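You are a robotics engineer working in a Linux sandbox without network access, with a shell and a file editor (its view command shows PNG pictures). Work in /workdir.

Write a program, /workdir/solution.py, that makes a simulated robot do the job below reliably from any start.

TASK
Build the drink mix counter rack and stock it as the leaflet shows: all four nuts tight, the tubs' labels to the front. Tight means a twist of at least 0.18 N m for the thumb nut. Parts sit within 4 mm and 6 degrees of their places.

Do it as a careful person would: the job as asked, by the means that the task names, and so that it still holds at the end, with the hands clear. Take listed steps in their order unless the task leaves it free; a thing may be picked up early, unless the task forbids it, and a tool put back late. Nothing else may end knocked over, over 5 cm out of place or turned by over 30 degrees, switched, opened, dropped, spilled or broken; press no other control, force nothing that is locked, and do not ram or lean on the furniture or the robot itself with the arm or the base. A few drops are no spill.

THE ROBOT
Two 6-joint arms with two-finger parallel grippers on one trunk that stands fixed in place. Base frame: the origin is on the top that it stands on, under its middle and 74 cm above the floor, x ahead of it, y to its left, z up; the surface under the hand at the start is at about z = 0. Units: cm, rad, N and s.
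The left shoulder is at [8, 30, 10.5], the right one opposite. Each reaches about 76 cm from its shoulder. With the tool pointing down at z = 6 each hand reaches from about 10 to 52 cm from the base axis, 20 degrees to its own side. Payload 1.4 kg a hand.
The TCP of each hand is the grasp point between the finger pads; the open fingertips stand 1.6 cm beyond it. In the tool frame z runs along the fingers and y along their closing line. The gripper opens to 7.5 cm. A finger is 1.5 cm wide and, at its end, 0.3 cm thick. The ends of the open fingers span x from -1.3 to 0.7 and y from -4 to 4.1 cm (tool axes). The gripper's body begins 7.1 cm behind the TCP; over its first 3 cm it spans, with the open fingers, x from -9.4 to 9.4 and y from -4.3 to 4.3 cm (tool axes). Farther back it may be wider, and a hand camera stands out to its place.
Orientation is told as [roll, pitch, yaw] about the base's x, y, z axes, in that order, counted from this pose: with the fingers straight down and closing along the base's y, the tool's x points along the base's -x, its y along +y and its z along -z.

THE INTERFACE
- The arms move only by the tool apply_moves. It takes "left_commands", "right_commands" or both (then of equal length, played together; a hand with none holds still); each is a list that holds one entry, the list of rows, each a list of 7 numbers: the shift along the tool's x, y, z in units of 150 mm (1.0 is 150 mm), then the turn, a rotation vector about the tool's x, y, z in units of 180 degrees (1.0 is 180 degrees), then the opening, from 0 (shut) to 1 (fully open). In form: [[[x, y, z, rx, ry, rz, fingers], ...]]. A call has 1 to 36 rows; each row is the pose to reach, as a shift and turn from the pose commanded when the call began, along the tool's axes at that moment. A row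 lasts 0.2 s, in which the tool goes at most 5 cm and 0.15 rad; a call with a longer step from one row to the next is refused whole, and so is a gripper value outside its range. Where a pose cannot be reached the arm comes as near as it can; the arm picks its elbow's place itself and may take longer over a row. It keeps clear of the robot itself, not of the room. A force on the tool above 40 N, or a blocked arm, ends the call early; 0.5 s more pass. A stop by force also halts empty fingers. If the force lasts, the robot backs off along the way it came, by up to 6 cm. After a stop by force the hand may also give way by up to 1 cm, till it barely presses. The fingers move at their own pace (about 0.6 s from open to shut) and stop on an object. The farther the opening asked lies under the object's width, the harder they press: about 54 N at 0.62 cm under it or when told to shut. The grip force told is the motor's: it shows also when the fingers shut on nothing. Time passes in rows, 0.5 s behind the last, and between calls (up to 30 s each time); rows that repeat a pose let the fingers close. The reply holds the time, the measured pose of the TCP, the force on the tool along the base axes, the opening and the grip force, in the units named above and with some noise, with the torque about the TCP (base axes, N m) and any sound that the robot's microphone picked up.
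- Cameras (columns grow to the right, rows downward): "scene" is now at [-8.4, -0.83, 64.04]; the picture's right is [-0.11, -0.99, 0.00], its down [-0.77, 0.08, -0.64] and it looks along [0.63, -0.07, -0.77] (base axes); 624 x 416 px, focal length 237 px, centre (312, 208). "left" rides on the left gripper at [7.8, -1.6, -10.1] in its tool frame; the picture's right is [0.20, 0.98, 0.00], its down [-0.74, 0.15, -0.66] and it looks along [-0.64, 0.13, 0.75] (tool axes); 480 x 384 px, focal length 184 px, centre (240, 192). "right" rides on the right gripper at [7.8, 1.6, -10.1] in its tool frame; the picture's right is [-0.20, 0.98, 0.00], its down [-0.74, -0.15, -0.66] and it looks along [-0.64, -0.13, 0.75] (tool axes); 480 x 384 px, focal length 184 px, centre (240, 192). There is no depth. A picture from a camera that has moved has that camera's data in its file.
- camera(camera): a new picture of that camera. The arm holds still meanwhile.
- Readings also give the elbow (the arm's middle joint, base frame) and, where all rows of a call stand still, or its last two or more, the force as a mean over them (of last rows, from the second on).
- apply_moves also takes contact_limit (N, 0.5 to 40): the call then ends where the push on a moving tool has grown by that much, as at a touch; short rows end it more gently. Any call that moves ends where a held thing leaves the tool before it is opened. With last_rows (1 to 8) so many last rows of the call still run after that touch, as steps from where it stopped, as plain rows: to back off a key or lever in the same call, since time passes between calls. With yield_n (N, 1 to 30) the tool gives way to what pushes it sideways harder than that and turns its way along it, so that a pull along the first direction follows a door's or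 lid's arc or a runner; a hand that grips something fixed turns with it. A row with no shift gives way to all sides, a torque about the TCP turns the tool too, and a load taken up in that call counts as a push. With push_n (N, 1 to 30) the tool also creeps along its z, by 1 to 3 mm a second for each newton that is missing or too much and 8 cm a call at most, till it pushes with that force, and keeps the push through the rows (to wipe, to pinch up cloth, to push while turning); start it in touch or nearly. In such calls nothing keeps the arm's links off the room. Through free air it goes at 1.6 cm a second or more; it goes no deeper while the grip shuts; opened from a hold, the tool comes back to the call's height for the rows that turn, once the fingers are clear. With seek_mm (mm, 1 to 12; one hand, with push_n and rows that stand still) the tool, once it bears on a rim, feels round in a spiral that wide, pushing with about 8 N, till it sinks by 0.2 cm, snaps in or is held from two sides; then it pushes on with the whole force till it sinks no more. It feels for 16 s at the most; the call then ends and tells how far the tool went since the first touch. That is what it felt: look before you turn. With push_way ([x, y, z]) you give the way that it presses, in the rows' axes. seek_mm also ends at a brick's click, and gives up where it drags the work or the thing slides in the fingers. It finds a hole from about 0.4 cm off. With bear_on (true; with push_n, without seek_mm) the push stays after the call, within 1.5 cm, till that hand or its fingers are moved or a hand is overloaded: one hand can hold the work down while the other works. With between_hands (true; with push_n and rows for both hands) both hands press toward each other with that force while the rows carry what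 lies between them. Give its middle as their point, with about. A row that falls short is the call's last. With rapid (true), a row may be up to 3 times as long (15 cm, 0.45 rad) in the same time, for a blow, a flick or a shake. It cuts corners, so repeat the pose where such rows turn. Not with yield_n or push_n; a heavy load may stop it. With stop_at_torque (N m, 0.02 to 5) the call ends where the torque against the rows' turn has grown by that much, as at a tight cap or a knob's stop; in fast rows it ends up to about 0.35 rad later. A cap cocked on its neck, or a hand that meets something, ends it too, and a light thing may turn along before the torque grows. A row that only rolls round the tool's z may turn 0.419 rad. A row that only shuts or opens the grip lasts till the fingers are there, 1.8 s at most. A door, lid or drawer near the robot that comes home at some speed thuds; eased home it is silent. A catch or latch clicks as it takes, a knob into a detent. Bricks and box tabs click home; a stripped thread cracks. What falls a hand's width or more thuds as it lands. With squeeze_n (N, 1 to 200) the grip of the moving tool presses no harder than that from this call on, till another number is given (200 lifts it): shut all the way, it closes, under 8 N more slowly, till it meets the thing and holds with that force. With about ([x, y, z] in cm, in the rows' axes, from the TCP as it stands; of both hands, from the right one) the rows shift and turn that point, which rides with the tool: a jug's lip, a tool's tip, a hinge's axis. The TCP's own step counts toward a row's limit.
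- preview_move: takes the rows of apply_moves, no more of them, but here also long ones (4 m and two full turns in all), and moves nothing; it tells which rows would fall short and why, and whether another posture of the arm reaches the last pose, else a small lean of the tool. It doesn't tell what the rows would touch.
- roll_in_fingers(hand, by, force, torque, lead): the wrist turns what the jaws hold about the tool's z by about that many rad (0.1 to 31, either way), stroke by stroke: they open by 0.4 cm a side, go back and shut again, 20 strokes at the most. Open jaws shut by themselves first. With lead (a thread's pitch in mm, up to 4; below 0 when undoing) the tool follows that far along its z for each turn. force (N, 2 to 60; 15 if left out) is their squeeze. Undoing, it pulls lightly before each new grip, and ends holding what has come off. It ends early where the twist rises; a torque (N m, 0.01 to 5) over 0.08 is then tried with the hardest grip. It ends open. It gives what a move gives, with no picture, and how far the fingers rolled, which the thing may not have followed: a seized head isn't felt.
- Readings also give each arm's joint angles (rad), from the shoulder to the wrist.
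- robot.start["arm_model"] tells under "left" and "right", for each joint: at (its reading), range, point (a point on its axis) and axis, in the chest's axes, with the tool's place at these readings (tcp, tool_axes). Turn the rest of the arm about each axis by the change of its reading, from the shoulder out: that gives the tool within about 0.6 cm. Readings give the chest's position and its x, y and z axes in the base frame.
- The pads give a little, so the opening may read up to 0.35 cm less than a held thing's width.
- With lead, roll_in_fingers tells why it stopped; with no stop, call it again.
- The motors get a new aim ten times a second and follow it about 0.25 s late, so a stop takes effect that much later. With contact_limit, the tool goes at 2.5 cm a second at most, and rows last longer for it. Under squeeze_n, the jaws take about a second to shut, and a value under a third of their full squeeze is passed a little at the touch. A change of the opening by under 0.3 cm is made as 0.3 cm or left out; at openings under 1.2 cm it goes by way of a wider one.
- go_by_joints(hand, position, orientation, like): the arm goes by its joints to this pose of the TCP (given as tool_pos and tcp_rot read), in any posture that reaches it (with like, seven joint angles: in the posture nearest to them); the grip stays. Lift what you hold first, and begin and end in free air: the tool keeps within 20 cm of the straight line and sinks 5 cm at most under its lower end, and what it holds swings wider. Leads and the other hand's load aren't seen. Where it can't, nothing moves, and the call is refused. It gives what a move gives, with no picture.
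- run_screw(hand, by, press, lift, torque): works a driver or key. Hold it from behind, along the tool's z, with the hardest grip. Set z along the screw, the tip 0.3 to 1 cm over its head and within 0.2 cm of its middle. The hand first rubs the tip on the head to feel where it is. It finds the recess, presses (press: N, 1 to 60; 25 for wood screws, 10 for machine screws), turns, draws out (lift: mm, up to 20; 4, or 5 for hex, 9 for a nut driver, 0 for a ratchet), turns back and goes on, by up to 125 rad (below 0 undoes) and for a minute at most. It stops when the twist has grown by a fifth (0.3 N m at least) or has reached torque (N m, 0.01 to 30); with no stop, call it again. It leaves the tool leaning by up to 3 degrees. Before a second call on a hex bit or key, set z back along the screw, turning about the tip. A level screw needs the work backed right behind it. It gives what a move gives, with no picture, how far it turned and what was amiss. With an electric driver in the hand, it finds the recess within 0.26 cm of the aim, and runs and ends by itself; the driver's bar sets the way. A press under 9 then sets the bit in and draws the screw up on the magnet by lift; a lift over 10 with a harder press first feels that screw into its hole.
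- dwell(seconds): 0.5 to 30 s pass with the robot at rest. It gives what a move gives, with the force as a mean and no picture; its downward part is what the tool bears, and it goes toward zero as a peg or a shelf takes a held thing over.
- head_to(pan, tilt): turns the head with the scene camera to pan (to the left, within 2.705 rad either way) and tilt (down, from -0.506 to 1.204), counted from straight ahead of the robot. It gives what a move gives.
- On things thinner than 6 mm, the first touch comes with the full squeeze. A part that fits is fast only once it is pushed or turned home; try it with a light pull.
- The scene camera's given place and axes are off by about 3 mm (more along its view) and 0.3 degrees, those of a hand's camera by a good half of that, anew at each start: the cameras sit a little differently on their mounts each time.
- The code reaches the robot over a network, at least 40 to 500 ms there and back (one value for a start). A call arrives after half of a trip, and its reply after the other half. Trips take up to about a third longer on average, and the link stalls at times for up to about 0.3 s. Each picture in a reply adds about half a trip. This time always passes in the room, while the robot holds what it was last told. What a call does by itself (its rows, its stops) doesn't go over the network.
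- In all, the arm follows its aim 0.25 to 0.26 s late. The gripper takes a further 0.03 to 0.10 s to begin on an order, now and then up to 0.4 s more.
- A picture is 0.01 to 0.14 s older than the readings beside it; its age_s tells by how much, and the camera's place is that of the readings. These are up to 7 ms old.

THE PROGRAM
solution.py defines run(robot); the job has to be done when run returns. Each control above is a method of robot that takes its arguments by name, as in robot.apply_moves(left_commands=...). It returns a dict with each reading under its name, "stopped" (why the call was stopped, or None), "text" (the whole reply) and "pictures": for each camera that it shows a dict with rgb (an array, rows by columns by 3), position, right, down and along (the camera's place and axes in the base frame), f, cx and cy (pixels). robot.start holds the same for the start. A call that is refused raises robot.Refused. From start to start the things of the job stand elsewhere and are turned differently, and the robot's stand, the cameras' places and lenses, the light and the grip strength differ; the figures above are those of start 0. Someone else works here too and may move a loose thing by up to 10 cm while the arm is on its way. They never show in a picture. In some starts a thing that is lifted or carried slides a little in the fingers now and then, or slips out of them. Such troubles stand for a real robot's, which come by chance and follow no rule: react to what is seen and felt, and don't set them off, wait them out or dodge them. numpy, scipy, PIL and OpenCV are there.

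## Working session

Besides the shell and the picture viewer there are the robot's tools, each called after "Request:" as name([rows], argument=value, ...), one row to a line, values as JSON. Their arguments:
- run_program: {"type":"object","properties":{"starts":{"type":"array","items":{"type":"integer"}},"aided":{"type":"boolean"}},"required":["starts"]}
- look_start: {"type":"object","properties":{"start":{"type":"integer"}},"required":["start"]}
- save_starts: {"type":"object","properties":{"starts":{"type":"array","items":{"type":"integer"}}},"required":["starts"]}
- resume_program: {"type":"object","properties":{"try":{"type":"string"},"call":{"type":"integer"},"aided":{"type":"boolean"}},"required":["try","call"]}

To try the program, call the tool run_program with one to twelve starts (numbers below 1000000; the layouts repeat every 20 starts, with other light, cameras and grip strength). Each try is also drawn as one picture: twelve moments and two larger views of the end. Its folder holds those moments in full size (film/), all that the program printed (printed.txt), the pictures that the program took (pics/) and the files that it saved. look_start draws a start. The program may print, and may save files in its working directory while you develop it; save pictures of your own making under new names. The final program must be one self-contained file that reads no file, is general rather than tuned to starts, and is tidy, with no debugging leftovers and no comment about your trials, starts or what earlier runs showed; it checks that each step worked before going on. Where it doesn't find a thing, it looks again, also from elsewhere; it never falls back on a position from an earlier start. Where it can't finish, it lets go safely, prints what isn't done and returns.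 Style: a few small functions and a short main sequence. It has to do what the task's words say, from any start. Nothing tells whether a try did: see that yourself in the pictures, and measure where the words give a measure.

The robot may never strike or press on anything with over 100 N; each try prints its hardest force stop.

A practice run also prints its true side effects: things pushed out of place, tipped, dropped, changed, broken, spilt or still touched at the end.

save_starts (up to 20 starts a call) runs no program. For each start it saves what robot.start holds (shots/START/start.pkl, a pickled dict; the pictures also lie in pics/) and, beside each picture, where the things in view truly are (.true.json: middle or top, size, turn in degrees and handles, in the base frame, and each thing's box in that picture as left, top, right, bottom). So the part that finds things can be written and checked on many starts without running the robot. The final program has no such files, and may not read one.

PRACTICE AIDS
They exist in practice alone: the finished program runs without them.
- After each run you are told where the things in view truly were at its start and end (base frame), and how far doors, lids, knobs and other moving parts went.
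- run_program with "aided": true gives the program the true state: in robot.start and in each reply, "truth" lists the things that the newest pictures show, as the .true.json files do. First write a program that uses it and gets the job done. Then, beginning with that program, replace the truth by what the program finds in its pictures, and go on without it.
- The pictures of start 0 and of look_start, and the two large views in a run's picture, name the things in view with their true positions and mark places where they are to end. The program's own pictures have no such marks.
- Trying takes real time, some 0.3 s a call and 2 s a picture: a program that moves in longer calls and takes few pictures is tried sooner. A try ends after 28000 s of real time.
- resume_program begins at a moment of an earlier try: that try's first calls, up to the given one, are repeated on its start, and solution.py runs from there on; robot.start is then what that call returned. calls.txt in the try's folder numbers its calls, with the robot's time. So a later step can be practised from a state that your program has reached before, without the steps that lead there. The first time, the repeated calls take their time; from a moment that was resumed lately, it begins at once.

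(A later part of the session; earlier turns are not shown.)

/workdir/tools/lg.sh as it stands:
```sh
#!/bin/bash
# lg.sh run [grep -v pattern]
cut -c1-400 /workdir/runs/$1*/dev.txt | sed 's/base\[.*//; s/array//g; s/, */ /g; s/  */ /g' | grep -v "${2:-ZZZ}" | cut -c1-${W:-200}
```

Request:
run_program(starts=[128,121,122,116,118,120,123,124], aided=true)

```text
start 128: the program ran to its end; ended at 2014 s after 1116 calls; force stops 0; side effects: none; picture: runs/042_start128/film.png
truly, at the start (base frame, cm): counter rack base middle [26.7, -13.6, 1.3], turned -84.0 degrees; side frame middle [36.9, 14.1, 10.7], turned -89.0 degrees; side frame middle [37.0, 8.9, 10.7], turned -89.0 degrees; header sign middle [36.9, 19.3, 4.6], turned 1.0 degrees; small shelf middle [26.8, -32.9, 0.9], turned 4.0 degrees; orange drink mix tub middle [45.4, 1.3, 3.1], turned -127.0 degrees; orange drink mix tub middle [45.5, -23.8, 3.1], turned -47.0 degrees; orange drink mix tub middle [45.5, -31.5, 3.1], turned -105.0 degrees; small shelf middle [23.6, -42.9, 0.9], turned 5.0 degrees; lemon drink mix tub middle [44.9, -8.2, 3.1], turned -124.0 degrees; lemon drink mix tub middle [42.2, -15.4, 3.1], turned -102.0 degrees; lemon drink mix tub middle [41.7, -42.7, 3.1], turned -52.0 degrees; thumb nut middle [13.5, 20.2, 0.8], turned -107.0 degrees; thumb nut middle [12.9, 5.9, 0.8], turned -107.0 degrees; thumb nut middle [7.5, 1.8, 0.8], turned -73.0 degrees; thumb nut middle [8.2, -7.8, 0.8], turned -3.0 degrees
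truly, at the end (base frame, cm): counter rack base middle [24.2, -7.2, 1.3], turned -100.0 degrees; side frame middle [26.2, 3.3, 10.7], turned -100.0 degrees; side frame middle [22.7, -17.8, 10.7], turned -100.0 degrees; header sign middle [31.9, -8.4, 20.0], turned -99.0 degrees; small shelf middle [27.0, -7.7, 12.1], turned 80.0 degrees; orange drink mix tub middle [19.1, -11.8, 8.1], turned -99.0 degrees; orange drink mix tub middle [42.9, -26.2, 2.1], turned -48.0 degrees; orange drink mix tub middle [19.7, -6.5, 8.1], turned -98.0 degrees; small shelf middle [19.6, -6.5, 5.5], turned 81.0 degrees; lemon drink mix tub middle [26.9, -7.6, 14.7], turned -99.0 degrees; lemon drink mix tub middle [26.3, -13.0, 14.7], turned -101.0 degrees; lemon drink mix tub middle [28.0, -2.4, 14.7], turned -101.0 degrees; thumb nut middle [21.5, 4.1, 5.7], turned 108.0 degrees; thumb nut middle [28.8, 2.9, 12.3], turned 173.0 degrees; thumb nut middle [25.3, -18.2, 12.3], turned 3.0 degrees; thumb nut middle [18.0, -16.9, 5.7], turned 88.0 degrees
checkpoint look_around 42 128.3
checkpoint set_base 147 299.8
checkpoint fit_shelf 305 556.8
checkpoint fit_nut 792 1432.5
checkpoint fit_sign 837 1485.7
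checkpoint fail 1115 1994.2
Stopped, as neither hand can take a orange tub to its place. Not done: orange tub 3, the last check.

start 121: the program ran to its end; ended at 2775 s after 1449 calls; force stops 0; side effects: none; picture: runs/042_start121/film.png
truly, at the start (base frame, cm): counter rack base middle [32.7, -8.0, 1.3], turned -90.0 degrees; side frame middle [40.7, 16.3, 10.7], turned -93.0 degrees; side frame middle [40.4, 11.1, 10.7], turned -93.0 degrees; header sign middle [41.0, 21.5, 4.6], turned -3.0 degrees; small shelf middle [30.5, -31.2, 0.9], turned 180.0 degrees; orange drink mix tub middle [47.9, 3.6, 3.1], turned -64.0 degrees; orange drink mix tub middle [49.4, -20.2, 3.1], turned -22.0 degrees; orange drink mix tub middle [50.4, -27.5, 3.1], turned -32.0 degrees; small shelf middle [31.8, -40.3, 0.9], turned 1.0 degrees; lemon drink mix tub middle [48.8, -4.5, 3.1], turned -130.0 degrees; lemon drink mix tub middle [48.6, -12.4, 3.1], turned -82.0 degrees; lemon drink mix tub middle [58.1, -32.2, 3.1], turned 16.0 degrees; thumb nut middle [11.8, 22.2, 0.8], turned -57.0 degrees; thumb nut middle [19.5, 21.7, 0.8], turned 104.0 degrees; thumb nut middle [26.6, 13.5, 0.8], turned -74.0 degrees; thumb nut middle [11.2, -0.6, 0.8], turned -172.0 degrees
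truly, at the end (base frame, cm): counter rack base middle [18.9, -3.4, 1.3], turned -90.0 degrees; side frame middle [19.2, 7.2, 10.7], turned -90.0 degrees; side frame middle [19.1, -14.1, 10.7], turned -90.0 degrees; header sign middle [26.8, -3.4, 20.0], turned -90.0 degrees; small shelf middle [14.4, -3.4, 5.5], turned -91.0 degrees; orange drink mix tub middle [14.4, -3.5, 8.1], turned -93.0 degrees; orange drink mix tub middle [14.1, -8.8, 8.1], turned -88.0 degrees; orange drink mix tub middle [14.3, 2.0, 8.1], turned -90.0 degrees; small shelf middle [21.7, -3.5, 12.1], turned 89.0 degrees; lemon drink mix tub middle [22.0, -4.2, 15.1], turned -91.0 degrees; lemon drink mix tub middle [21.4, -9.2, 14.7], turned -82.0 degrees; lemon drink mix tub middle [36.5, -7.1, 2.1], turned -132.0 degrees; thumb nut middle [21.8, 7.2, 12.3], turned 126.0 degrees; thumb nut middle [21.7, -14.1, 12.3], turned 77.0 degrees; thumb nut middle [14.3, -14.1, 5.7], turned 10.0 degrees; yellow price ticket middle [25.4, -73.2, 2.8], turned -90.0 degrees
checkpoint look_around 44 127.9
checkpoint set_base 151 323.6
checkpoint fit_shelf 346 608.8
checkpoint fit_nut 801 1476.1
checkpoint fit_sign 847 1530.1
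checkpoint fail 1431 2724.6
Stopped, as a lemon tub does not show in the fingers. Not done: the last check.

start 122: the program ran to its end; ended at 2587 s after 1223 calls; force stops 0; side effects: none; picture: runs/042_start122/film.png
truly, at the start (base frame, cm): counter rack base middle [27.9, -20.9, 1.3], turned 8.0 degrees; side frame middle [41.8, 9.4, 10.7], turned -97.0 degrees; side frame middle [41.2, 4.2, 10.7], turned -97.0 degrees; header sign middle [42.5, 14.5, 4.6], turned -7.0 degrees; small shelf middle [33.7, -38.4, 0.9], turned -5.0 degrees; orange drink mix tub middle [40.5, -5.0, 3.1], turned -83.0 degrees; orange drink mix tub middle [47.9, -29.0, 3.1], turned -35.0 degrees; orange drink mix tub middle [53.7, -38.4, 3.1], turned -97.0 degrees; small shelf middle [24.1, -49.2, 0.9], turned -4.0 degrees; lemon drink mix tub middle [49.1, -8.7, 3.1], turned -124.0 degrees; lemon drink mix tub middle [49.8, -18.7, 3.1], turned -60.0 degrees; lemon drink mix tub middle [55.0, -48.1, 3.1], turned -29.0 degrees; thumb nut middle [22.1, 19.1, 0.8], turned -100.0 degrees; thumb nut middle [18.2, 4.6, 0.8], turned -83.0 degrees; thumb nut middle [18.7, -2.0, 0.8], turned -67.0 degrees; thumb nut middle [25.3, 1.2, 0.8], turned -165.0 degrees
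truly, at the end (base frame, cm): counter rack base middle [19.2, -2.1, 1.3], turned -89.0 degrees; side frame middle [19.2, 8.5, 10.7], turned -89.0 degrees; side frame middle [19.6, -12.8, 10.7], turned -89.0 degrees; header sign middle [27.0, -1.9, 20.0], turned -89.0 degrees; small shelf middle [14.5, -2.3, 5.5], turned 91.0 degrees; orange drink mix tub middle [14.7, -2.3, 8.1], turned -88.0 degrees; orange drink mix tub middle [14.9, -7.6, 8.1], turned -89.0 degrees; orange drink mix tub middle [14.6, 2.9, 8.1], turned -89.0 degrees; small shelf middle [22.0, -2.1, 12.1], turned 91.0 degrees; lemon drink mix tub middle [22.1, -2.1, 14.7], turned -88.0 degrees; lemon drink mix tub middle [22.3, -7.4, 14.7], turned -89.0 degrees; lemon drink mix tub middle [22.0, 3.3, 14.7], turned -88.0 degrees; thumb nut middle [14.4, 8.5, 5.7], turned 47.0 degrees; thumb nut middle [21.8, 8.6, 12.3], turned 161.0 degrees; thumb nut middle [22.2, -12.7, 12.3], turned 52.0 degrees; thumb nut middle [14.8, -12.9, 5.7], turned -12.0 degrees
checkpoint look_around 38 122.2
checkpoint set_base 164 367.6
checkpoint fit_shelf 327 668.2
checkpoint fit_nut 759 1654.3
checkpoint fit_sign 815 1730.2
checkpoint check_rack 1221 2575.4

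start 116: the program ran to its end; ended at 2396 s after 1242 calls; force stops 0; side effects: none; picture: runs/042_start116/film.png
truly, at the start (base frame, cm): counter rack base middle [31.7, -9.0, 1.3], turned -91.0 degrees; side frame middle [43.3, 17.8, 10.7], turned -86.0 degrees; side frame middle [43.7, 12.6, 10.7], turned -86.0 degrees; header sign middle [42.9, 23.0, 4.6], turned 4.0 degrees; small shelf middle [31.5, -27.9, 0.9], turned 1.0 degrees; orange drink mix tub middle [49.7, 3.5, 3.1], turned -69.0 degrees; orange drink mix tub middle [48.1, -19.3, 3.1], turned -31.0 degrees; orange drink mix tub middle [48.4, -28.0, 3.1], turned -110.0 degrees; small shelf middle [30.2, -36.1, 0.9], turned 3.0 degrees; lemon drink mix tub middle [50.2, -4.4, 3.1], turned -137.0 degrees; lemon drink mix tub middle [46.2, -12.2, 3.1], turned -80.0 degrees; lemon drink mix tub middle [53.5, -38.1, 3.1], turned 30.0 degrees; thumb nut middle [18.3, 22.5, 0.8], turned -81.0 degrees; thumb nut middle [14.1, 11.5, 0.8], turned -80.0 degrees; thumb nut middle [28.3, 18.6, 0.8], turned -78.0 degrees; thumb nut middle [24.9, 10.4, 0.8], turned -111.0 degrees
truly, at the end (base frame, cm): counter rack base middle [21.2, 1.5, 1.3], turned -90.0 degrees; side frame middle [21.5, 12.2, 10.7], turned -90.0 degrees; side frame middle [21.4, -9.2, 10.7], turned -90.0 degrees; header sign middle [29.0, 1.5, 20.0], turned -90.0 degrees; small shelf middle [16.5, 1.4, 5.5], turned 90.0 degrees; orange drink mix tub middle [16.4, 1.5, 8.1], turned -91.0 degrees; orange drink mix tub middle [16.9, 6.8, 8.1], turned -89.0 degrees; orange drink mix tub middle [16.8, -3.8, 8.1], turned -91.0 degrees; small shelf middle [23.9, 1.4, 12.1], turned 90.0 degrees; lemon drink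 mix tub middle [24.2, -4.0, 14.7], turned -91.0 degrees; lemon drink mix tub middle [24.0, 1.4, 14.7], turned -91.0 degrees; lemon drink mix tub middle [23.9, 6.7, 14.7], turned -88.0 degrees; thumb nut middle [16.7, 12.2, 5.7], turned -111.0 degrees; thumb nut middle [16.6, -9.2, 5.7], turned -4.0 degrees; thumb nut middle [24.1, 12.1, 12.3], turned -47.0 degrees; thumb nut middle [24.0, -9.2, 12.3], turned 98.0 degrees
checkpoint look_around 38 112.3
checkpoint set_base 131 272.1
checkpoint fit_shelf 294 541.1
checkpoint fit_nut 724 1410.4
checkpoint fit_sign 770 1467.9
checkpoint check_rack 1240 2385.3

start 118: the program ran to its end; ended at 2277 s after 1112 calls; force stops 0; side effects: none; picture: runs/042_start118/film.png
truly, at the start (base frame, cm): counter rack base middle [28.2, -8.1, 1.3], turned -84.0 degrees; side frame middle [41.9, 20.1, 10.7], turned -103.0 degrees; side frame middle [40.7, 15.0, 10.7], turned -103.0 degrees; header sign middle [43.0, 25.2, 4.6], turned -13.0 degrees; small shelf middle [29.2, -27.9, 0.9], turned 2.0 degrees; orange drink mix tub middle [43.3, 6.4, 3.1], turned -85.0 degrees; orange drink mix tub middle [47.9, -19.0, 3.1], turned -35.0 degrees; orange drink mix tub middle [51.4, -30.7, 3.1], turned -88.0 degrees; small shelf middle [33.5, -37.8, 0.9], turned 4.0 degrees; lemon drink mix tub middle [49.1, -4.0, 3.1], turned -102.0 degrees; lemon drink mix tub middle [51.7, -12.2, 3.1], turned -87.0 degrees; lemon drink mix tub middle [62.0, -35.9, 3.1], turned 39.0 degrees; thumb nut middle [25.2, 27.3, 0.8], turned -118.0 degrees; thumb nut middle [20.9, 20.8, 0.8], turned -52.0 degrees; thumb nut middle [20.5, 10.1, 0.8], turned -66.0 degrees; thumb nut middle [13.7, -4.1, 0.8], turned -125.0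 degrees
truly, at the end (base frame, cm): counter rack base middle [21.4, -2.5, 1.3], turned -90.0 degrees; side frame middle [21.6, 8.2, 10.7], turned -90.0 degrees; side frame middle [21.8, -13.2, 10.7], turned -90.0 degrees; header sign middle [29.3, -2.3, 20.0], turned -90.0 degrees; small shelf middle [16.9, -2.6, 5.5], turned 90.0 degrees; orange drink mix tub middle [16.9, -7.8, 8.1], turned -91.0 degrees; orange drink mix tub middle [17.1, -2.5, 8.1], turned -89.0 degrees; orange drink mix tub middle [16.9, 2.8, 8.1], turned -90.0 degrees; small shelf middle [24.3, -2.6, 12.1], turned 90.0 degrees; lemon drink mix tub middle [24.3, -2.7, 14.7], turned -89.0 degrees; lemon drink mix tub middle [24.4, -7.9, 14.7], turned -91.0 degrees; lemon drink mix tub middle [24.4, 2.7, 14.7], turned -90.0 degrees; thumb nut middle [24.2, 8.2, 12.3], turned -144.0 degrees; thumb nut middle [16.8, 8.1, 5.7], turned 125.0 degrees; thumb nut middle [17.0, -13.2, 5.7], turned -80.0 degrees; thumb nut middle [24.4, -13.2, 12.3], turned 69.0 degrees
checkpoint look_around 39 124.3
checkpoint set_base 108 255.5
checkpoint fit_shelf 254 527.6
checkpoint fit_nut 719 1507.5
checkpoint fit_sign 763 1568.8
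checkpoint check_rack 1111 2268.9

start 120: the program ran to its end; ended at 2334 s after 1263 calls; force stops 0; side effects: none; picture: runs/042_start120/film.png
truly, at the start (base frame, cm): counter rack base middle [30.5, -19.2, 1.3], turned -87.0 degrees; side frame middle [42.7, 11.4, 10.7], turned -98.0 degrees; side frame middle [42.0, 6.2, 10.7], turned -98.0 degrees; header sign middle [43.4, 16.5, 4.6], turned -8.0 degrees; small shelf middle [33.6, -38.0, 0.9], turned 0.0 degrees; orange drink mix tub middle [45.5, -4.6, 3.1], turned -54.0 degrees; orange drink mix tub middle [49.0, -29.0, 3.1], turned -50.0 degrees; orange drink mix tub middle [50.5, -36.5, 3.1], turned -105.0 degrees; small shelf middle [31.1, -46.7, 0.9], turned 4.0 degrees; lemon drink mix tub middle [48.9, -13.2, 3.1], turned -133.0 degrees; lemon drink mix tub middle [49.7, -20.4, 3.1], turned -77.0 degrees; lemon drink mix tub middle [49.5, -49.1, 3.1], turned 76.0 degrees; thumb nut middle [17.5, 16.0, 0.8], turned -64.0 degrees; thumb nut middle [26.5, 8.9, 0.8], turned -77.0 degrees; thumb nut middle [18.0, 2.3, 0.8], turned -60.0 degrees; thumb nut middle [28.7, -2.2, 0.8], turned -77.0 degrees
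truly, at the end (base frame, cm): counter rack base middle [20.0, 2.9, 1.3], turned -91.0 degrees; side frame middle [20.4, 13.6, 10.7], turned -91.0 degrees; side frame middle [20.2, -7.8, 10.7], turned -90.0 degrees; header sign middle [27.8, 2.9, 20.0], turned -91.0 degrees; small shelf middle [22.9, 2.8, 12.1], turned 90.0 degrees; orange drink mix tub middle [15.5, 3.1, 8.1], turned -91.0 degrees; orange drink mix tub middle [15.6, 8.1, 8.1], turned -93.0 degrees; orange drink mix tub middle [15.5, -2.4, 8.1], turned -92.0 degrees; small shelf middle [15.4, 2.9, 5.5], turned 89.0 degrees; lemon drink mix tub middle [23.1, 2.8, 14.7], turned -91.0 degrees; lemon drink mix tub middle [23.0, 8.2, 14.7], turned -90.0 degrees; lemon drink mix tub middle [22.8, -2.6, 14.7], turned -88.0 degrees; thumb nut middle [23.0, 13.5, 12.3], turned 121.0 degrees; thumb nut middle [15.6, 13.6, 5.7], turned -136.0 degrees; thumb nut middle [22.8, -7.8, 12.3], turned -68.0 degrees; thumb nut middle [15.4, -7.8, 5.7], turned -32.0 degrees
checkpoint look_around 38 108.0
checkpoint set_base 154 297.4
checkpoint fit_shelf 310 540.4
checkpoint fit_nut 819 1489.2
checkpoint fit_sign 865 1546.6
checkpoint check_rack 1261 2325.1

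start 123: the program ran to its end; ended at 1414 s after 664 calls; force stops 0; side effects: none; picture: runs/042_start123/film.png
truly, at the start (base frame, cm): counter rack base middle [28.5, -19.1, 1.3], turned -85.0 degrees; side frame middle [43.1, 6.6, 10.7], turned -97.0 degrees; side frame middle [42.5, 1.5, 10.7], turned -97.0 degrees; header sign middle [43.8, 11.8, 4.6], turned -7.0 degrees; small shelf middle [25.5, -38.2, 0.9], turned -2.0 degrees; orange drink mix tub middle [48.0, -6.5, 3.1], turned -65.0 degrees; orange drink mix tub middle [50.0, -29.1, 3.1], turned -48.0 degrees; orange drink mix tub middle [45.3, -36.9, 3.1], turned -96.0 degrees; small shelf middle [33.2, -47.2, 0.9], turned 3.0 degrees; lemon drink mix tub middle [48.0, -14.0, 3.1], turned -130.0 degrees; lemon drink mix tub middle [50.7, -21.0, 3.1], turned -84.0 degrees; thumb nut middle [22.2, 16.0, 0.8], turned -91.0 degrees; thumb nut middle [20.4, 4.6, 0.8], turned 175.0 degrees; thumb nut middle [12.9, -1.8, 0.8], turned -93.0 degrees; thumb nut middle [22.8, -2.0, 0.8], turned -117.0 degrees; green spray bottle middle [28.9, 48.2, 5.9], turned -90.0 degrees
truly, at the end (base frame, cm): counter rack base middle [20.4, -3.5, 1.3], turned -90.0 degrees; side frame middle [20.7, 7.2, 10.7], turned -90.0 degrees; side frame middle [20.7, -14.2, 10.7], turned -90.0 degrees; header sign middle [43.8, 11.8, 4.6], turned -7.0 degrees; small shelf middle [15.9, -3.5, 5.5], turned 90.0 degrees; orange drink mix tub middle [48.0, -6.5, 3.1], turned -65.0 degrees; orange drink mix tub middle [50.0, -29.1, 3.1], turned -48.0 degrees; orange drink mix tub middle [45.3, -36.9, 3.1], turned -96.0 degrees; small shelf middle [23.2, -3.6, 12.1], turned 90.0 degrees; lemon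 drink mix tub middle [48.0, -14.0, 3.1], turned -130.0 degrees; lemon drink mix tub middle [50.7, -21.0, 3.1], turned -84.0 degrees; lemon drink mix tub middle [55.7, -44.1, 3.1], turned -77.0 degrees; thumb nut middle [15.9, 7.2, 5.7], turned 75.0 degrees; thumb nut middle [34.5, 23.7, 1.2], turned 135.0 degrees; thumb nut middle [23.3, -14.2, 12.3], turned 3.0 degrees; thumb nut middle [15.9, -14.2, 5.7], turned -127.0 degrees
checkpoint look_around 43 140.8
checkpoint set_base 136 320.0
checkpoint fit_shelf 284 566.4
checkpoint fail 662 1371.4
Stopped, as neither hand can take a nut to its place. Not done: the upper left nut, the sign, lemon tub 1, lemon tub 2, lemon tub 3, orange tub 1, orange tub 2, orange tub 3, the last check.

start 124: the program ran to its end; ended at 2532 s after 1269 calls; force stops 0; side effects: none; picture: runs/042_start124/film.png
truly, at the start (base frame, cm): counter rack base middle [23.3, -13.6, 1.3], turned -88.0 degrees; side frame middle [36.3, 14.1, 10.7], turned -98.0 degrees; side frame middle [35.5, 8.9, 10.7], turned -98.0 degrees; header sign middle [37.0, 19.2, 4.6], turned -8.0 degrees; small shelf middle [26.0, -33.2, 0.9], turned -2.0 degrees; orange drink mix tub middle [41.9, 1.2, 3.1], turned -76.0 degrees; orange drink mix tub middle [43.3, -24.6, 3.1], turned -71.0 degrees; orange drink mix tub middle [43.0, -32.8, 3.1], turned -88.0 degrees; small shelf middle [28.8, -41.7, 0.9], turned -1.0 degrees; lemon drink mix tub middle [40.0, -9.3, 3.1], turned -128.0 degrees; lemon drink mix tub middle [46.5, -16.7, 3.1], turned -91.0 degrees; lemon drink mix tub middle [45.9, -42.7, 3.1], turned 150.0 degrees; thumb nut middle [14.2, 17.5, 0.8], turned -146.0 degrees; thumb nut middle [12.9, 8.7, 0.8],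 turned -61.0 degrees; thumb nut middle [21.1, 9.8, 0.8], turned -106.0 degrees; thumb nut middle [18.7, 2.6, 0.8], turned -77.0 degrees
truly, at the end (base frame, cm): counter rack base middle [21.6, -5.8, 1.3], turned -98.0 degrees; side frame middle [23.4, 4.7, 10.7], turned -98.0 degrees; side frame middle [20.3, -16.4, 10.7], turned -98.0 degrees; header sign middle [29.4, -7.1, 20.0], turned -98.0 degrees; small shelf middle [17.0, -5.2, 5.5], turned 82.0 degrees; orange drink mix tub middle [16.3, -10.5, 8.1], turned -101.0 degrees; orange drink mix tub middle [18.0, -0.1, 8.1], turned -97.0 degrees; orange drink mix tub middle [17.3, -5.3, 8.1], turned -96.0 degrees; small shelf middle [24.4, -6.3, 12.1], turned 81.0 degrees; lemon drink mix tub middle [24.4, -6.3, 14.7], turned -100.0 degrees; lemon drink mix tub middle [27.3, -31.8, 2.1], turned -7.0 degrees; lemon drink mix tub middle [23.9, -13.9, 14.4], turned -81.0 degrees; thumb nut middle [18.6, 5.4, 5.7], turned -173.0 degrees; thumb nut middle [15.6, -15.7, 5.7], turned -109.0 degrees; thumb nut middle [25.9, 4.3, 12.3], turned 73.0 degrees; thumb nut middle [22.9, -16.8, 12.3], turned 30.0 degrees
checkpoint look_around 38 108.9
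checkpoint set_base 151 303.0
checkpoint fit_shelf 302 563.0
checkpoint fit_nut 753 1441.2
checkpoint fit_sign 798 1498.7
checkpoint fail 1267 2520.2
Stopped, as neither hand can take a lemon tub to its place. Not done: the last check.
```

```bash
cd /workdir; for s in 128 121 124 123; do echo == $s; grep -h "STEP\|TROUBLE\|find_again" runs/042_start$s/dev.txt | cut -c1-110 | awk '/STEP/{last=$0;next}{if(last)print last; last=""; print}' | head -42; done
```

```text
== 128
[837 1486s] STEP stock upper 0
[847 1507s] TROUBLE stock the left hand was stopped: stopped in row 4 (left hand): the held thing left the too
[848 1508s] find_again lemon tub@[45.86 -8.52  2.58]
[898 1606s] TROUBLE stock a lemon tub does not sit right 
[903 1624s] find_again lemon tub@[26.91 -7.89 11.83]
[907 1629s] TROUBLE stock a lemon tub was not at its place 
[1087 1932s] STEP stock lower -1
[1103 1970s] TROUBLE stock the right arm was stopped on its way: stopped in row 5 (right hand): the held thing
[1104 1970s] find_again orange tub@[ 46.45 -22.81   9.43]
[1115 1994s] TROUBLE stock neither hand can take a orange tub to its place 
[1115 1994s] TROUBLE stock neither hand can take a orange tub to its place 
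[1115 1994s] TROUBLE stock neither hand can take a orange tub to its place 
[1115 1994s] TROUBLE stock neither hand can take a orange tub to its place 
[1115 1994s] TROUBLE stock neither hand can take a orange tub to its place 
[1115 1994s] TROUBLE stock neither hand can take a orange tub to its place 
[1115 1994s] TROUBLE stock neither hand can take a orange tub to its place 
== 121
[4 17s] STEP look_around
[14 39s] TROUBLE no viewpoint
[44 128s] STEP set_base
[55 158s] TROUBLE set_base a nut has been moved 
[71 191s] TROUBLE set_base the fingers do not get round a nut 
[1083 1925s] STEP stock lower -1
[1132 1995s] TROUBLE stock a orange tub does not sit right 
[1162 2053s] STEP check_rack
[1215 2139s] TROUBLE check_rack a lemon tub does not sit right 
[1230 2198s] find_again lemon tub@[21.94 -3.85 12.7 ]
[1242 2238s] TROUBLE check_rack a lemon tub was not at its place 
[1257 2286s] TROUBLE check_rack a lemon tub has been moved 
[1273 2341s] TROUBLE check_rack a lemon tub has been moved 
[1332 2453s] TROUBLE check_rack a lemon tub does not sit right 
[1345 2500s] find_again lemon tub@[22.61 -3.05 12.64]
[1350 2517s] TROUBLE check_rack a lemon tub was not at its place 
[1362 2562s] find_again lemon tub@[ 24.69 -15.37  13.6 ]
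[1379 2612s] find_again lemon tub@[22.16 -3.68 11.65]
[1386 2636s] TROUBLE check_rack a lemon tub was not at its place 
[1431 2725s] TROUBLE check_rack a lemon tub does not show in the fingers 
[1431 2725s] STEP withdraw
[1443 2758s] find_again lemon tub@[37.63 -8.03 -0.  ]
== 124
[38 109s] STEP set_base
[60 146s] TROUBLE set_base a nut has been moved 
[64 151s] TROUBLE set_base a nut has been moved 
[939 1772s] STEP stock lower 1
[953 1807s] TROUBLE no viewpoint
[1015 1899s] STEP check_rack
[1070 2006s] TROUBLE check_rack a lemon tub does not sit right 
[1082 2046s] find_again lemon tub@[24.43 -7.08 12.7 ]
[1091 2075s] TROUBLE check_rack a lemon tub was not at its place 
[1158 2174s] TROUBLE check_rack a lemon tub does not show in the fingers 
[1186 2269s] TROUBLE check_rack a lemon tub is not at its place 
[1186 2269s] find_again lemon tub@[ 23.37 -11.54  11.68]
[1238 2403s] TROUBLE check_rack neither hand can take a lemon tub to its place 
[1247 2436s] TROUBLE check_rack neither hand can take a lemon tub to its place 
[1257 2477s] TROUBLE check_rack neither hand can take a lemon tub to its place 
[1267 2520s] TROUBLE check_rack neither hand can take a lemon tub to its place 
== 123
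[43 141s] STEP set_base
[98 256s] TROUBLE set_base the left arm was stopped on its way: stopped in row 17 (left hand): the held thing 
[99 257s] find_again nut@[30.32 21.54  3.48]
[616 1261s] STEP fit_nut -1 upper
[636 1313s] find_again nut@[34.07 24.16  1.42]
[657 1356s] find_again nut@[34.05 24.13  1.57]
[662 1371s] TROUBLE fit_nut neither hand can take a nut to its place 
[662 1371s] TROUBLE fit_nut neither hand can take a nut to its place 
[662 1371s] TROUBLE fit_nut neither hand can take a nut to its place 
[662 1371s] TROUBLE fit_nut neither hand can take a nut to its place 
[662 1371s] TROUBLE fit_nut neither hand can take a nut to its place 
[662 1371s] TROUBLE fit_nut neither hand can take a nut to its place 
[662 1371s] TROUBLE fit_nut neither hand can take a nut to its place 
[662 1371s] TROUBLE fit_nut neither hand can take a nut to its place 
```

```bash
cd /workdir && for s in 116 118 120 122; do echo == $s; grep -h "STEP\|TROUBLE\|find_again" runs/042_start$s/dev.txt | cut -c1-110 | awk '/STEP/{last=$0;next}{if(last)print last; last=""; print}' | head -30; done
```

```text
== 116
[242 455s] STEP fit_shelf upper
[253 484s] TROUBLE fit_shelf the right hand was stopped: stopped in row 4 (right hand): the held thing left th
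[254 485s] find_again shelf@[ 30.3  -36.16   2.8 ]
[837 1591s] STEP stock upper -1
[912 1737s] TROUBLE stock a lemon tub is not at its place 
[912 1737s] find_again lemon tub@[23.97  7.14 12.24]
[1013 1946s] STEP stock lower 1
[1059 2025s] TROUBLE stock a orange tub does not sit right 
== 118
[763 1569s] STEP stock upper 0
[776 1599s] TROUBLE stock the left arm was stopped on its way: stopped in row 5 (left hand): the held thing le
[777 1600s] find_again lemon tub@[50.55 -5.81 13.76]
[867 1780s] STEP stock upper -1
[898 1858s] TROUBLE stock the right arm was stopped on its way: stopped in row 22 (right hand): the held thing
[899 1859s] find_again lemon tub@[41.67 -4.85 28.05]
[1020 2084s] STEP stock lower -1
[1066 2169s] TROUBLE stock a orange tub does not sit right 
== 120
[507 949s] STEP fit_nut 1 upper
[513 970s] TROUBLE fit_nut a nut has been moved 
[576 1034s] TROUBLE fit_nut a nut does not go in 
[916 1631s] STEP stock upper 1
[971 1744s] TROUBLE stock a lemon tub is not at its place 
[971 1744s] find_again lemon tub@[23.35 -2.05 11.97]
[1146 2083s] STEP stock lower -1
[1162 2123s] TROUBLE no viewpoint
== 122
```

```bash
cd /workdir && W=190 tools/lg.sh 042_start124 "CALL\|TEXT" | awk '/STEP stock upper 0/{p=1} p' | grep -v " o[0-9]* \|close_in\|let_go\|carry_over\|^.* enter " | head -90
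```

```text
[798 1499s] STEP stock upper 0
[798 1499s] plan 0.4 ('right' 40)
[823 1556s] hover [0.02 0.01 0.42] [-0.02 0.02 0.42 0.11 0.14 -0.09]
[826 1558s] down [ 0.14 0.1 -0.88] [-0.12 0.12 -0.88 0.1 0.01 0.09]
[829 1560s] floor [-0.03 -0.04 0.04 -0.07 0.39 0.25]
[832 1564s] end [ 0.08 -0.12 0.1 -0.03 0.41 0.24] True 1
[832 1564s] STEP stock upper 1
[832 1564s] plan 0.47 ('right' 40)
[855 1625s] hover [ 0.02 -0.02 0.13] [ 0.02 0.02 0.13 -0.43 -0.38 -0.24]
[858 1626s] down [ 0. -0.05 -0.71] [ 0.05 0.01 -0.71 -1.24 -1.63 1.85]
[861 1628s] floor [-0.13 -0.06 0.07 0.48 -0.02 0.64]
[864 1630s] floor [-0.14 -0.05 0.01 0. -0.08 0.32]
[867 1632s] floor [ 0.05 -0.06 0.05 -0.11 -0.14 0.15]
[870 1637s] end [ 0.15 -0.1 0.11 -0.07 -0.18 0.15] True 0
[870 1637s] STEP stock upper -1
[870 1637s] plan 0.4 ('left' 40)
[895 1698s] hover [-0.09 0.18 0.35] [-0.16 -0.11 0.35 -0.14 0.21 -0.05]
[898 1700s] down [ 0.01 -0.22 -0.65] [ 0.21 0.05 -0.65 0.04 -0.39 -0.23]
[901 1702s] floor [ 0.29 0.08 0.23 -0.05 -0.65 -0.05]
[904 1704s] floor [ 0.12 0.02 0.09 0.04 -0.2 0.01]
[907 1708s] end [-0.05 0.03 0.11 0.1 -0.21 0.01] True 0
[907 1708s] STEP stock lower 0
[907 1708s] plan 0.32 ('right' 0)
[930 1764s] hover [0.05 0.11 0.4 ] [-0.12 0.03 0.4 0.08 0.37 -0.01]
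[933 1765s] down [ 0.01 0.02 -0.99] [-0.02 0.01 -0.99 -0.04 0.24 -0.18]
[936 1768s] floor [-0.1 0.02 -0.05 -0.21 0.25 0.07]
[939 1772s] end [ 0.04 0.04 -0.02 -0.25 0.22 0.07] True 1
[939 1772s] STEP stock lower 1
[939 1772s] plan 0.53 ('left' 20)
[953 1807s] TROUBLE no viewpoint
[956 1811s] hover [-0.06 0. 0.37] [ 0.01 -0.06 0.37 -0.02 -0.07 -0.03]
[958 1813s] down [-0.07 -0.05 -0.93] [ 0.06 -0.06 -0.93 -0.04 -1.59 0.04]
[960 1814s] floor [-0.33 -0.03 0.64 -0.05 0.68 -0.33]
[962 1816s] floor [-0.06 -0.22 0.47 -0.34 0.38 -0.46]
[964 1818s] floor [ 0.5 -0.25 -0.04 -0.9 -1.08 -0.88]
[966 1819s] floor [ 0.06 -0.11 0.31 -0.28 -0.11 -0.13]
[968 1821s] floor [ 0.25 -0.04 0.14 -0.09 -0.52 -0.15]
[970 1822s] floor [-0.04 -0.2 0.13 -0.15 0.13 0.02]
[973 1826s] end [-0.21 -0.08 0.19 -0.17 0.12 0.02] True 0
[973 1826s] STEP stock lower -1
[973 1826s] plan 0.45 ('right' 10)
[996 1885s] hover [0.03 0.01 0.29] [-0.02 0.03 0.29 0.07 0.17 0.08]
[999 1887s] down [ 0.05 0.26 -1.12] [-0.26 0.01 -1.12 -0.53 1.14 1.12]
[1002 1889s] floor [ 0.12 0.09 0.13 -0.1 0.05 -0.4 ]
[1005 1891s] floor [-0.13 0.08 0.1 0.08 0.36 -0.23]
[1008 1893s] floor [ 0.16 -0.02 -0.01 -0.11 -0.22 -0.13]
[1011 1895s] floor [-0.05 0.05 0.02 0.13 0.13 0.01]
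[1015 1899s] end [ 0.27 0.12 0.08 -0.03 0.15 0.01] True 1
[1015 1899s] STEP check_rack
[1024 1937s] check sign True [-0.06 0.07 -0.11 -0.88 -0.05 -0.14]
[1024 1937s] check lemon tub False [ 0. -0.32 0.04 -0.17 0.31 -2.74]
[1024 1937s] check orange tub True [ 0.18 0.1 0.01 -0.01 0.28 1.01]
[1024 1937s] check lemon tub True [-0.07 0.01 -0.01 0.46 0.09 -0.99]
[1024 1937s] check orange tub True [-0.09 -0.16 0.07 -0.26 0.19 0.02]
[1024 1937s] check lemon tub True [-0.02 -0.03 0.04 -0.32 -0.19 -0.83]
[1024 1937s] check orange tub True [ 0.02 0.01 -0.04 -0.82 0.4 2.05]
[1024 1937s] stock upper 0
[1024 1937s] plan 0.59 ('left' 50)
[1046 1984s] hover [0.03 0.08 0.25] [-0.08 0.02 0.25 -0.09 0.25 0.22]
[1049 1985s] down [ 0.04 -0.87 -0.74] [ 0.85 0.17 -0.74 -0.34 -0.67 0.07]
[1052 1988s] floor [ 1.43 0.32 0.11 -0.39 1.47 -0.1 ]
[1055 1991s] floor [ 0.72 0.35 0.76 0.45 -1.36 -1.05]
[1058 1993s] floor [ 0.52 0.3 0.66 -0.42 1.93 -0.04]
[1061 1996s] floor [ 0.55 0.25 0.89 0.81 -0.51 -0.27]
[1064 1999s] floor [ 0.64 0.28 0.93 0.71 0.03 -0.29]
[1067 2001s] floor [ 0.63 0.3 0.98 0.51 1.38 -0.18]
[1070 2006s] end [ 0.85 0.44 1.04 0.56 1.44 -0.18] True 0
[1070 2006s] TROUBLE check_rack a lemon tub does not sit right 
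[1070 2006s] recover
[1079 2040s] check sign True [-0.03 0.08 -0.12 -0.26 0.01 -0.1 ]
[1079 2040s] check lemon tub False [ 0.88 0.41 1.04 0.6 1.46 -0.18]
[1079 2040s] check orange tub True [ 0.21 0.1 -0.02 -0.05 0.42 1.01]
[1079 2040s] check lemon tub False [-0.3 0.12 0. 0.57 0.13 -1.01]
[1079 2040s] check orange tub True [-0.05 -0.12 -0.02 -0.3 0. 0.02]
[1079 2040s] check lemon tub True [ 0.08 0.04 0.03 0.05 -0.07 -0.82]
[1079 2040s] check orange tub True [ 0.05 0.02 -0.02 -0.48 0.22 2.07]
[1079 2040s] stock upper 0
[1079 2040s] plan 1.08 ('right' 50)
[1082 2046s] find_again lemon tub@[24.43 -7.08 12.7 ]
[1082 2046s] stands_in_slot lemon tub@[24.43 -7.08 12.7 ]
[1082 2046s] -> False
[1082 2046s] search_near 16 True
[1084 2053s] search lemon tub@[24.43 -7.08 12.7 ] 16
[1084 2053s] -> False
[1088 2063s] search lemon tub@[24.43 -7.08 12.7 ]
[1088 2063s] -> True
[1088 2063s] search_near True 17
[1091 2075s] search lemon tub@[29.68 4.91 13.66]
[1091 2075s] -> False
[1091 2075s] TROUBLE check_rack a lemon tub was not at its place 
```

View /workdir/runs/042_start124/film.png

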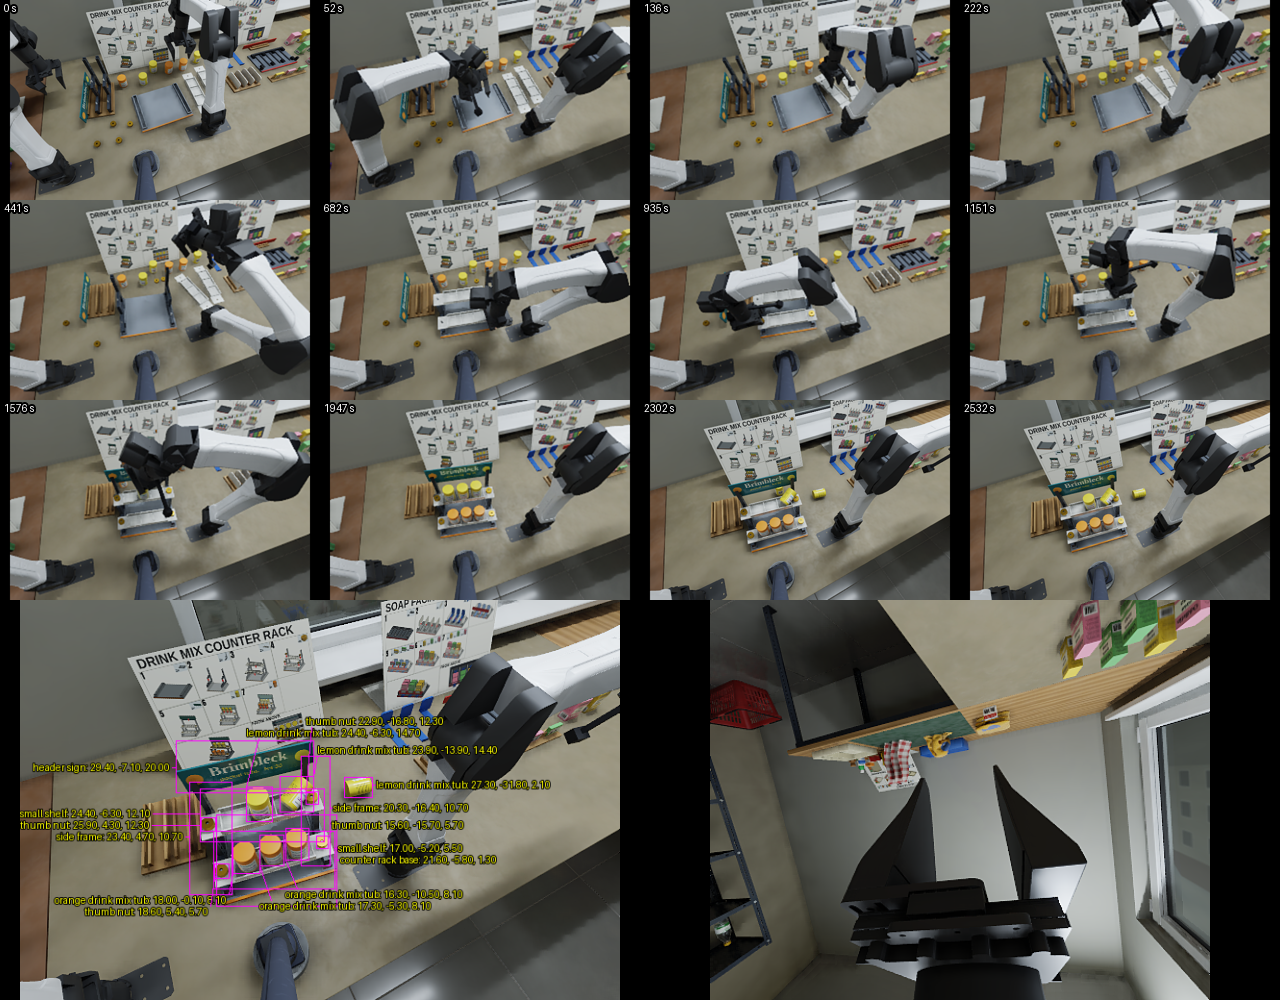

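```bash
cd /workdir && cat tools/tuberr.py | head -30; for s in 116 118 120 121 122 124 128; do echo == $s; grep -h "STEP stock\|STEP check\| end  \|check \|TROUBLE" runs/042_start$s/dev.txt | awk '/STEP stock upper 0/{p=1} p' | sed 's/^\[[0-9]* //; s/  */ /g' | awk '/STEP/{printf "\n%s %s %s:", $3,$4,$5; next} /end/{printf " e%s %s %s %s", $3,$4,$5,$6; next} /check/&&/False/{printf " |%s %s %s %s", $3,$6,$7,$8;next} /TROUBLE/{printf " !";}' | cut -c1-220; done
```

```text
import re,sys,glob,numpy as np
np.set_printoptions(precision=2,suppress=True,sign=' ',floatmode='fixed')
kind=sys.argv[2] if len(sys.argv)>2 else 'tub'
for f in sorted(glob.glob(f'/workdir/runs/{sys.argv[1]}*/dev.txt')):
    out='';on=False
    for l in open(f):
        if 'STEP' in l or 'enter ' in l:
            if out: print(out)
            out=''; on='enter' in l and kind in l
            if on: out=l.split()[0]+' '+l.split()[3][0]
        m=re.search(kind+r'\[([^]]*)\] y(\S+) t(\S+).* base\[([^]]*)\]',l)
        if on and m:
            d=np.array(m[1].split(),float)-np.array(m[4].split(),float); out+=f' e{d}'.replace('0.','.').replace('  ',' ')
        m=re.search(r'(hover|down|end) +\[([^]]*)\]',l)
        if on and m and m[1]=='end': out+=' END'+str(np.array(m[2].split(),float)[[0,1,2,5]]).replace('0.','.').replace('  ',' ')
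        if 'close_in' in l: on=False
    print(out)
== 116

stock upper 0: e[ 0.05 0.05 0.13
stock upper 1: e[ 0.19 0.01 0.12
stock upper -1: e[-0.32 0.12 0.56 0.12 ! e[ 0.04 0.02 0.12
stock lower 0: e[ 0.04 -0.14 0.11
stock lower 1: e[-0.37 -0. -0.05 -0.29 ! e[-0.1 0.21 -0.01 -0.2
stock lower -1: e[-0.07 -0.01 0.12 -0.1
check_rack  : |lemon [ 0.54 -0.01 e[ 0.04 -0.03 0.14 |lemon [ 0.37 -0. e[ 0.06 0.1 0.18
== 118

stock upper 0: ! e[ 0.19 0.06 0.08
stock upper 1: e[ 0.24 -0.09 0.13
stock upper -1: ! e[ 0.12 -0.02 0.01
stock lower 0: e[-0.04 0.02 0.02 0.69
stock lower 1: e[-0.04 -0.2 0.09 -0.18
stock lower -1: e[ 0.06 -0.33 0.14 ! e[ 0.25 0.01 0.1
check_rack  :
== 120

stock upper 0: e[-0.07 0.47 0.19 0.68 e[ 0.21 -0.15 0.05
stock upper 1: e[-0.34 -0.01 0.3 0.24 ! e[ 0.08 -0.04 0.03
stock upper -1: e[-0.12 0.02 0.04 -0.14
stock lower 0: e[ 0.02 0.01 -0.01
stock lower 1: e[-0.28 0.16 0.01 0.62
stock lower -1: ! e[ 0.3 -0.06 0.23
check_rack  : |lemon [ 0.29 -0.28 |orange [-0.31 0.19 0.01 e[-0.01 0.19 0.07 0.45 e[ 0.06 -0.11 0.14
== 121

stock upper 0: e[ 0.1 -0.16 0.05
stock upper 1: e[ 0. -0.1 0.01
stock upper -1: e[ 0.27 -0.1 0.07
stock lower 0: e[ 0.26 0.02 0.11
stock lower 1: e[ 0.01 -0.13 0.2
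stock lower -1: e[-0.03 0.35 0.01 0.67 ! e[-0.01 -0.16 -0.01 0.11
check_rack  : |lemon [-0. -0.13 0.01 |orange [ 0.01 -0.18 e[ 0.23 0.04 1.02 ! |lemon [ 0.3 0.03 |orange [ 0.03 -0.21 ! |lemon [ 0.26 -0.02 |lemon [ 0.31 -0.17 |orange [ 0.02 -0.21 ! |lemon [ 0.26 0.03 |lemon [ 0.37 -0.13
== 122

stock upper 0: e[-0.06 -0.24 0.04 0.06
stock upper 1: e[-0.03 0.26 -0.01 0.09
stock upper -1: e[-0.14 -0.09 0.04 -0.14
stock lower 0: e[-0.05 -0.16 0.06 -0.11
stock lower 1: e[ 0.12 0.43 0.25 e[ 0.24 -0.14 0.18
stock lower -1: e[-0.11 -0.02 0.09 -0.56
check_rack  : |lemon [ 0.22 0.28 |orange [ 0.53 -0.27 e[-0.02 0.13 0.11 -0. e[-0.05 0.15 0.04 -0.07 |lemon [-0.11 -0.31 0.03 e[-0.01 -0.11 0.13 -0.96
== 124

stock upper 0: e[ 0.08 -0.12 0.1
stock upper 1: e[ 0.15 -0.1 0.11
stock upper -1: e[-0.05 0.03 0.11 0.1
stock lower 0: e[ 0.04 0.04 -0.02
stock lower 1: ! e[-0.21 -0.08 0.19 -0.17
stock lower -1: e[ 0.27 0.12 0.08
check_rack  : |lemon [ 0. -0.32 e[ 0.85 0.44 1.04 ! |lemon [ 0.88 0.41 |lemon [-0.3 0.12 0. ! |lemon [-11.72 3.85 2. |lemon [-0.39 0.03 0.01 ! ! |lemon [-13.43 3.87 1.8 |orange [ 0.25 0.22 |lemon [ 11.25 14.68 |lemon [ -
== 128

stock upper 0: ! e[-0.29 -0.25 0.21 0.19 ! ! e[-0.03 -0.23 0.06 -0.81
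stock upper 1: e[-0.07 0.13 0.13 -0.65
stock upper -1: e[-0.03 0.02 0.08 0.06
stock lower 0: e[ 0. -0.09 0.03
stock lower 1: e[-0.02 0.19 -0.06 0.13
stock lower -1: ! ! ! ! ! ! ! !
```

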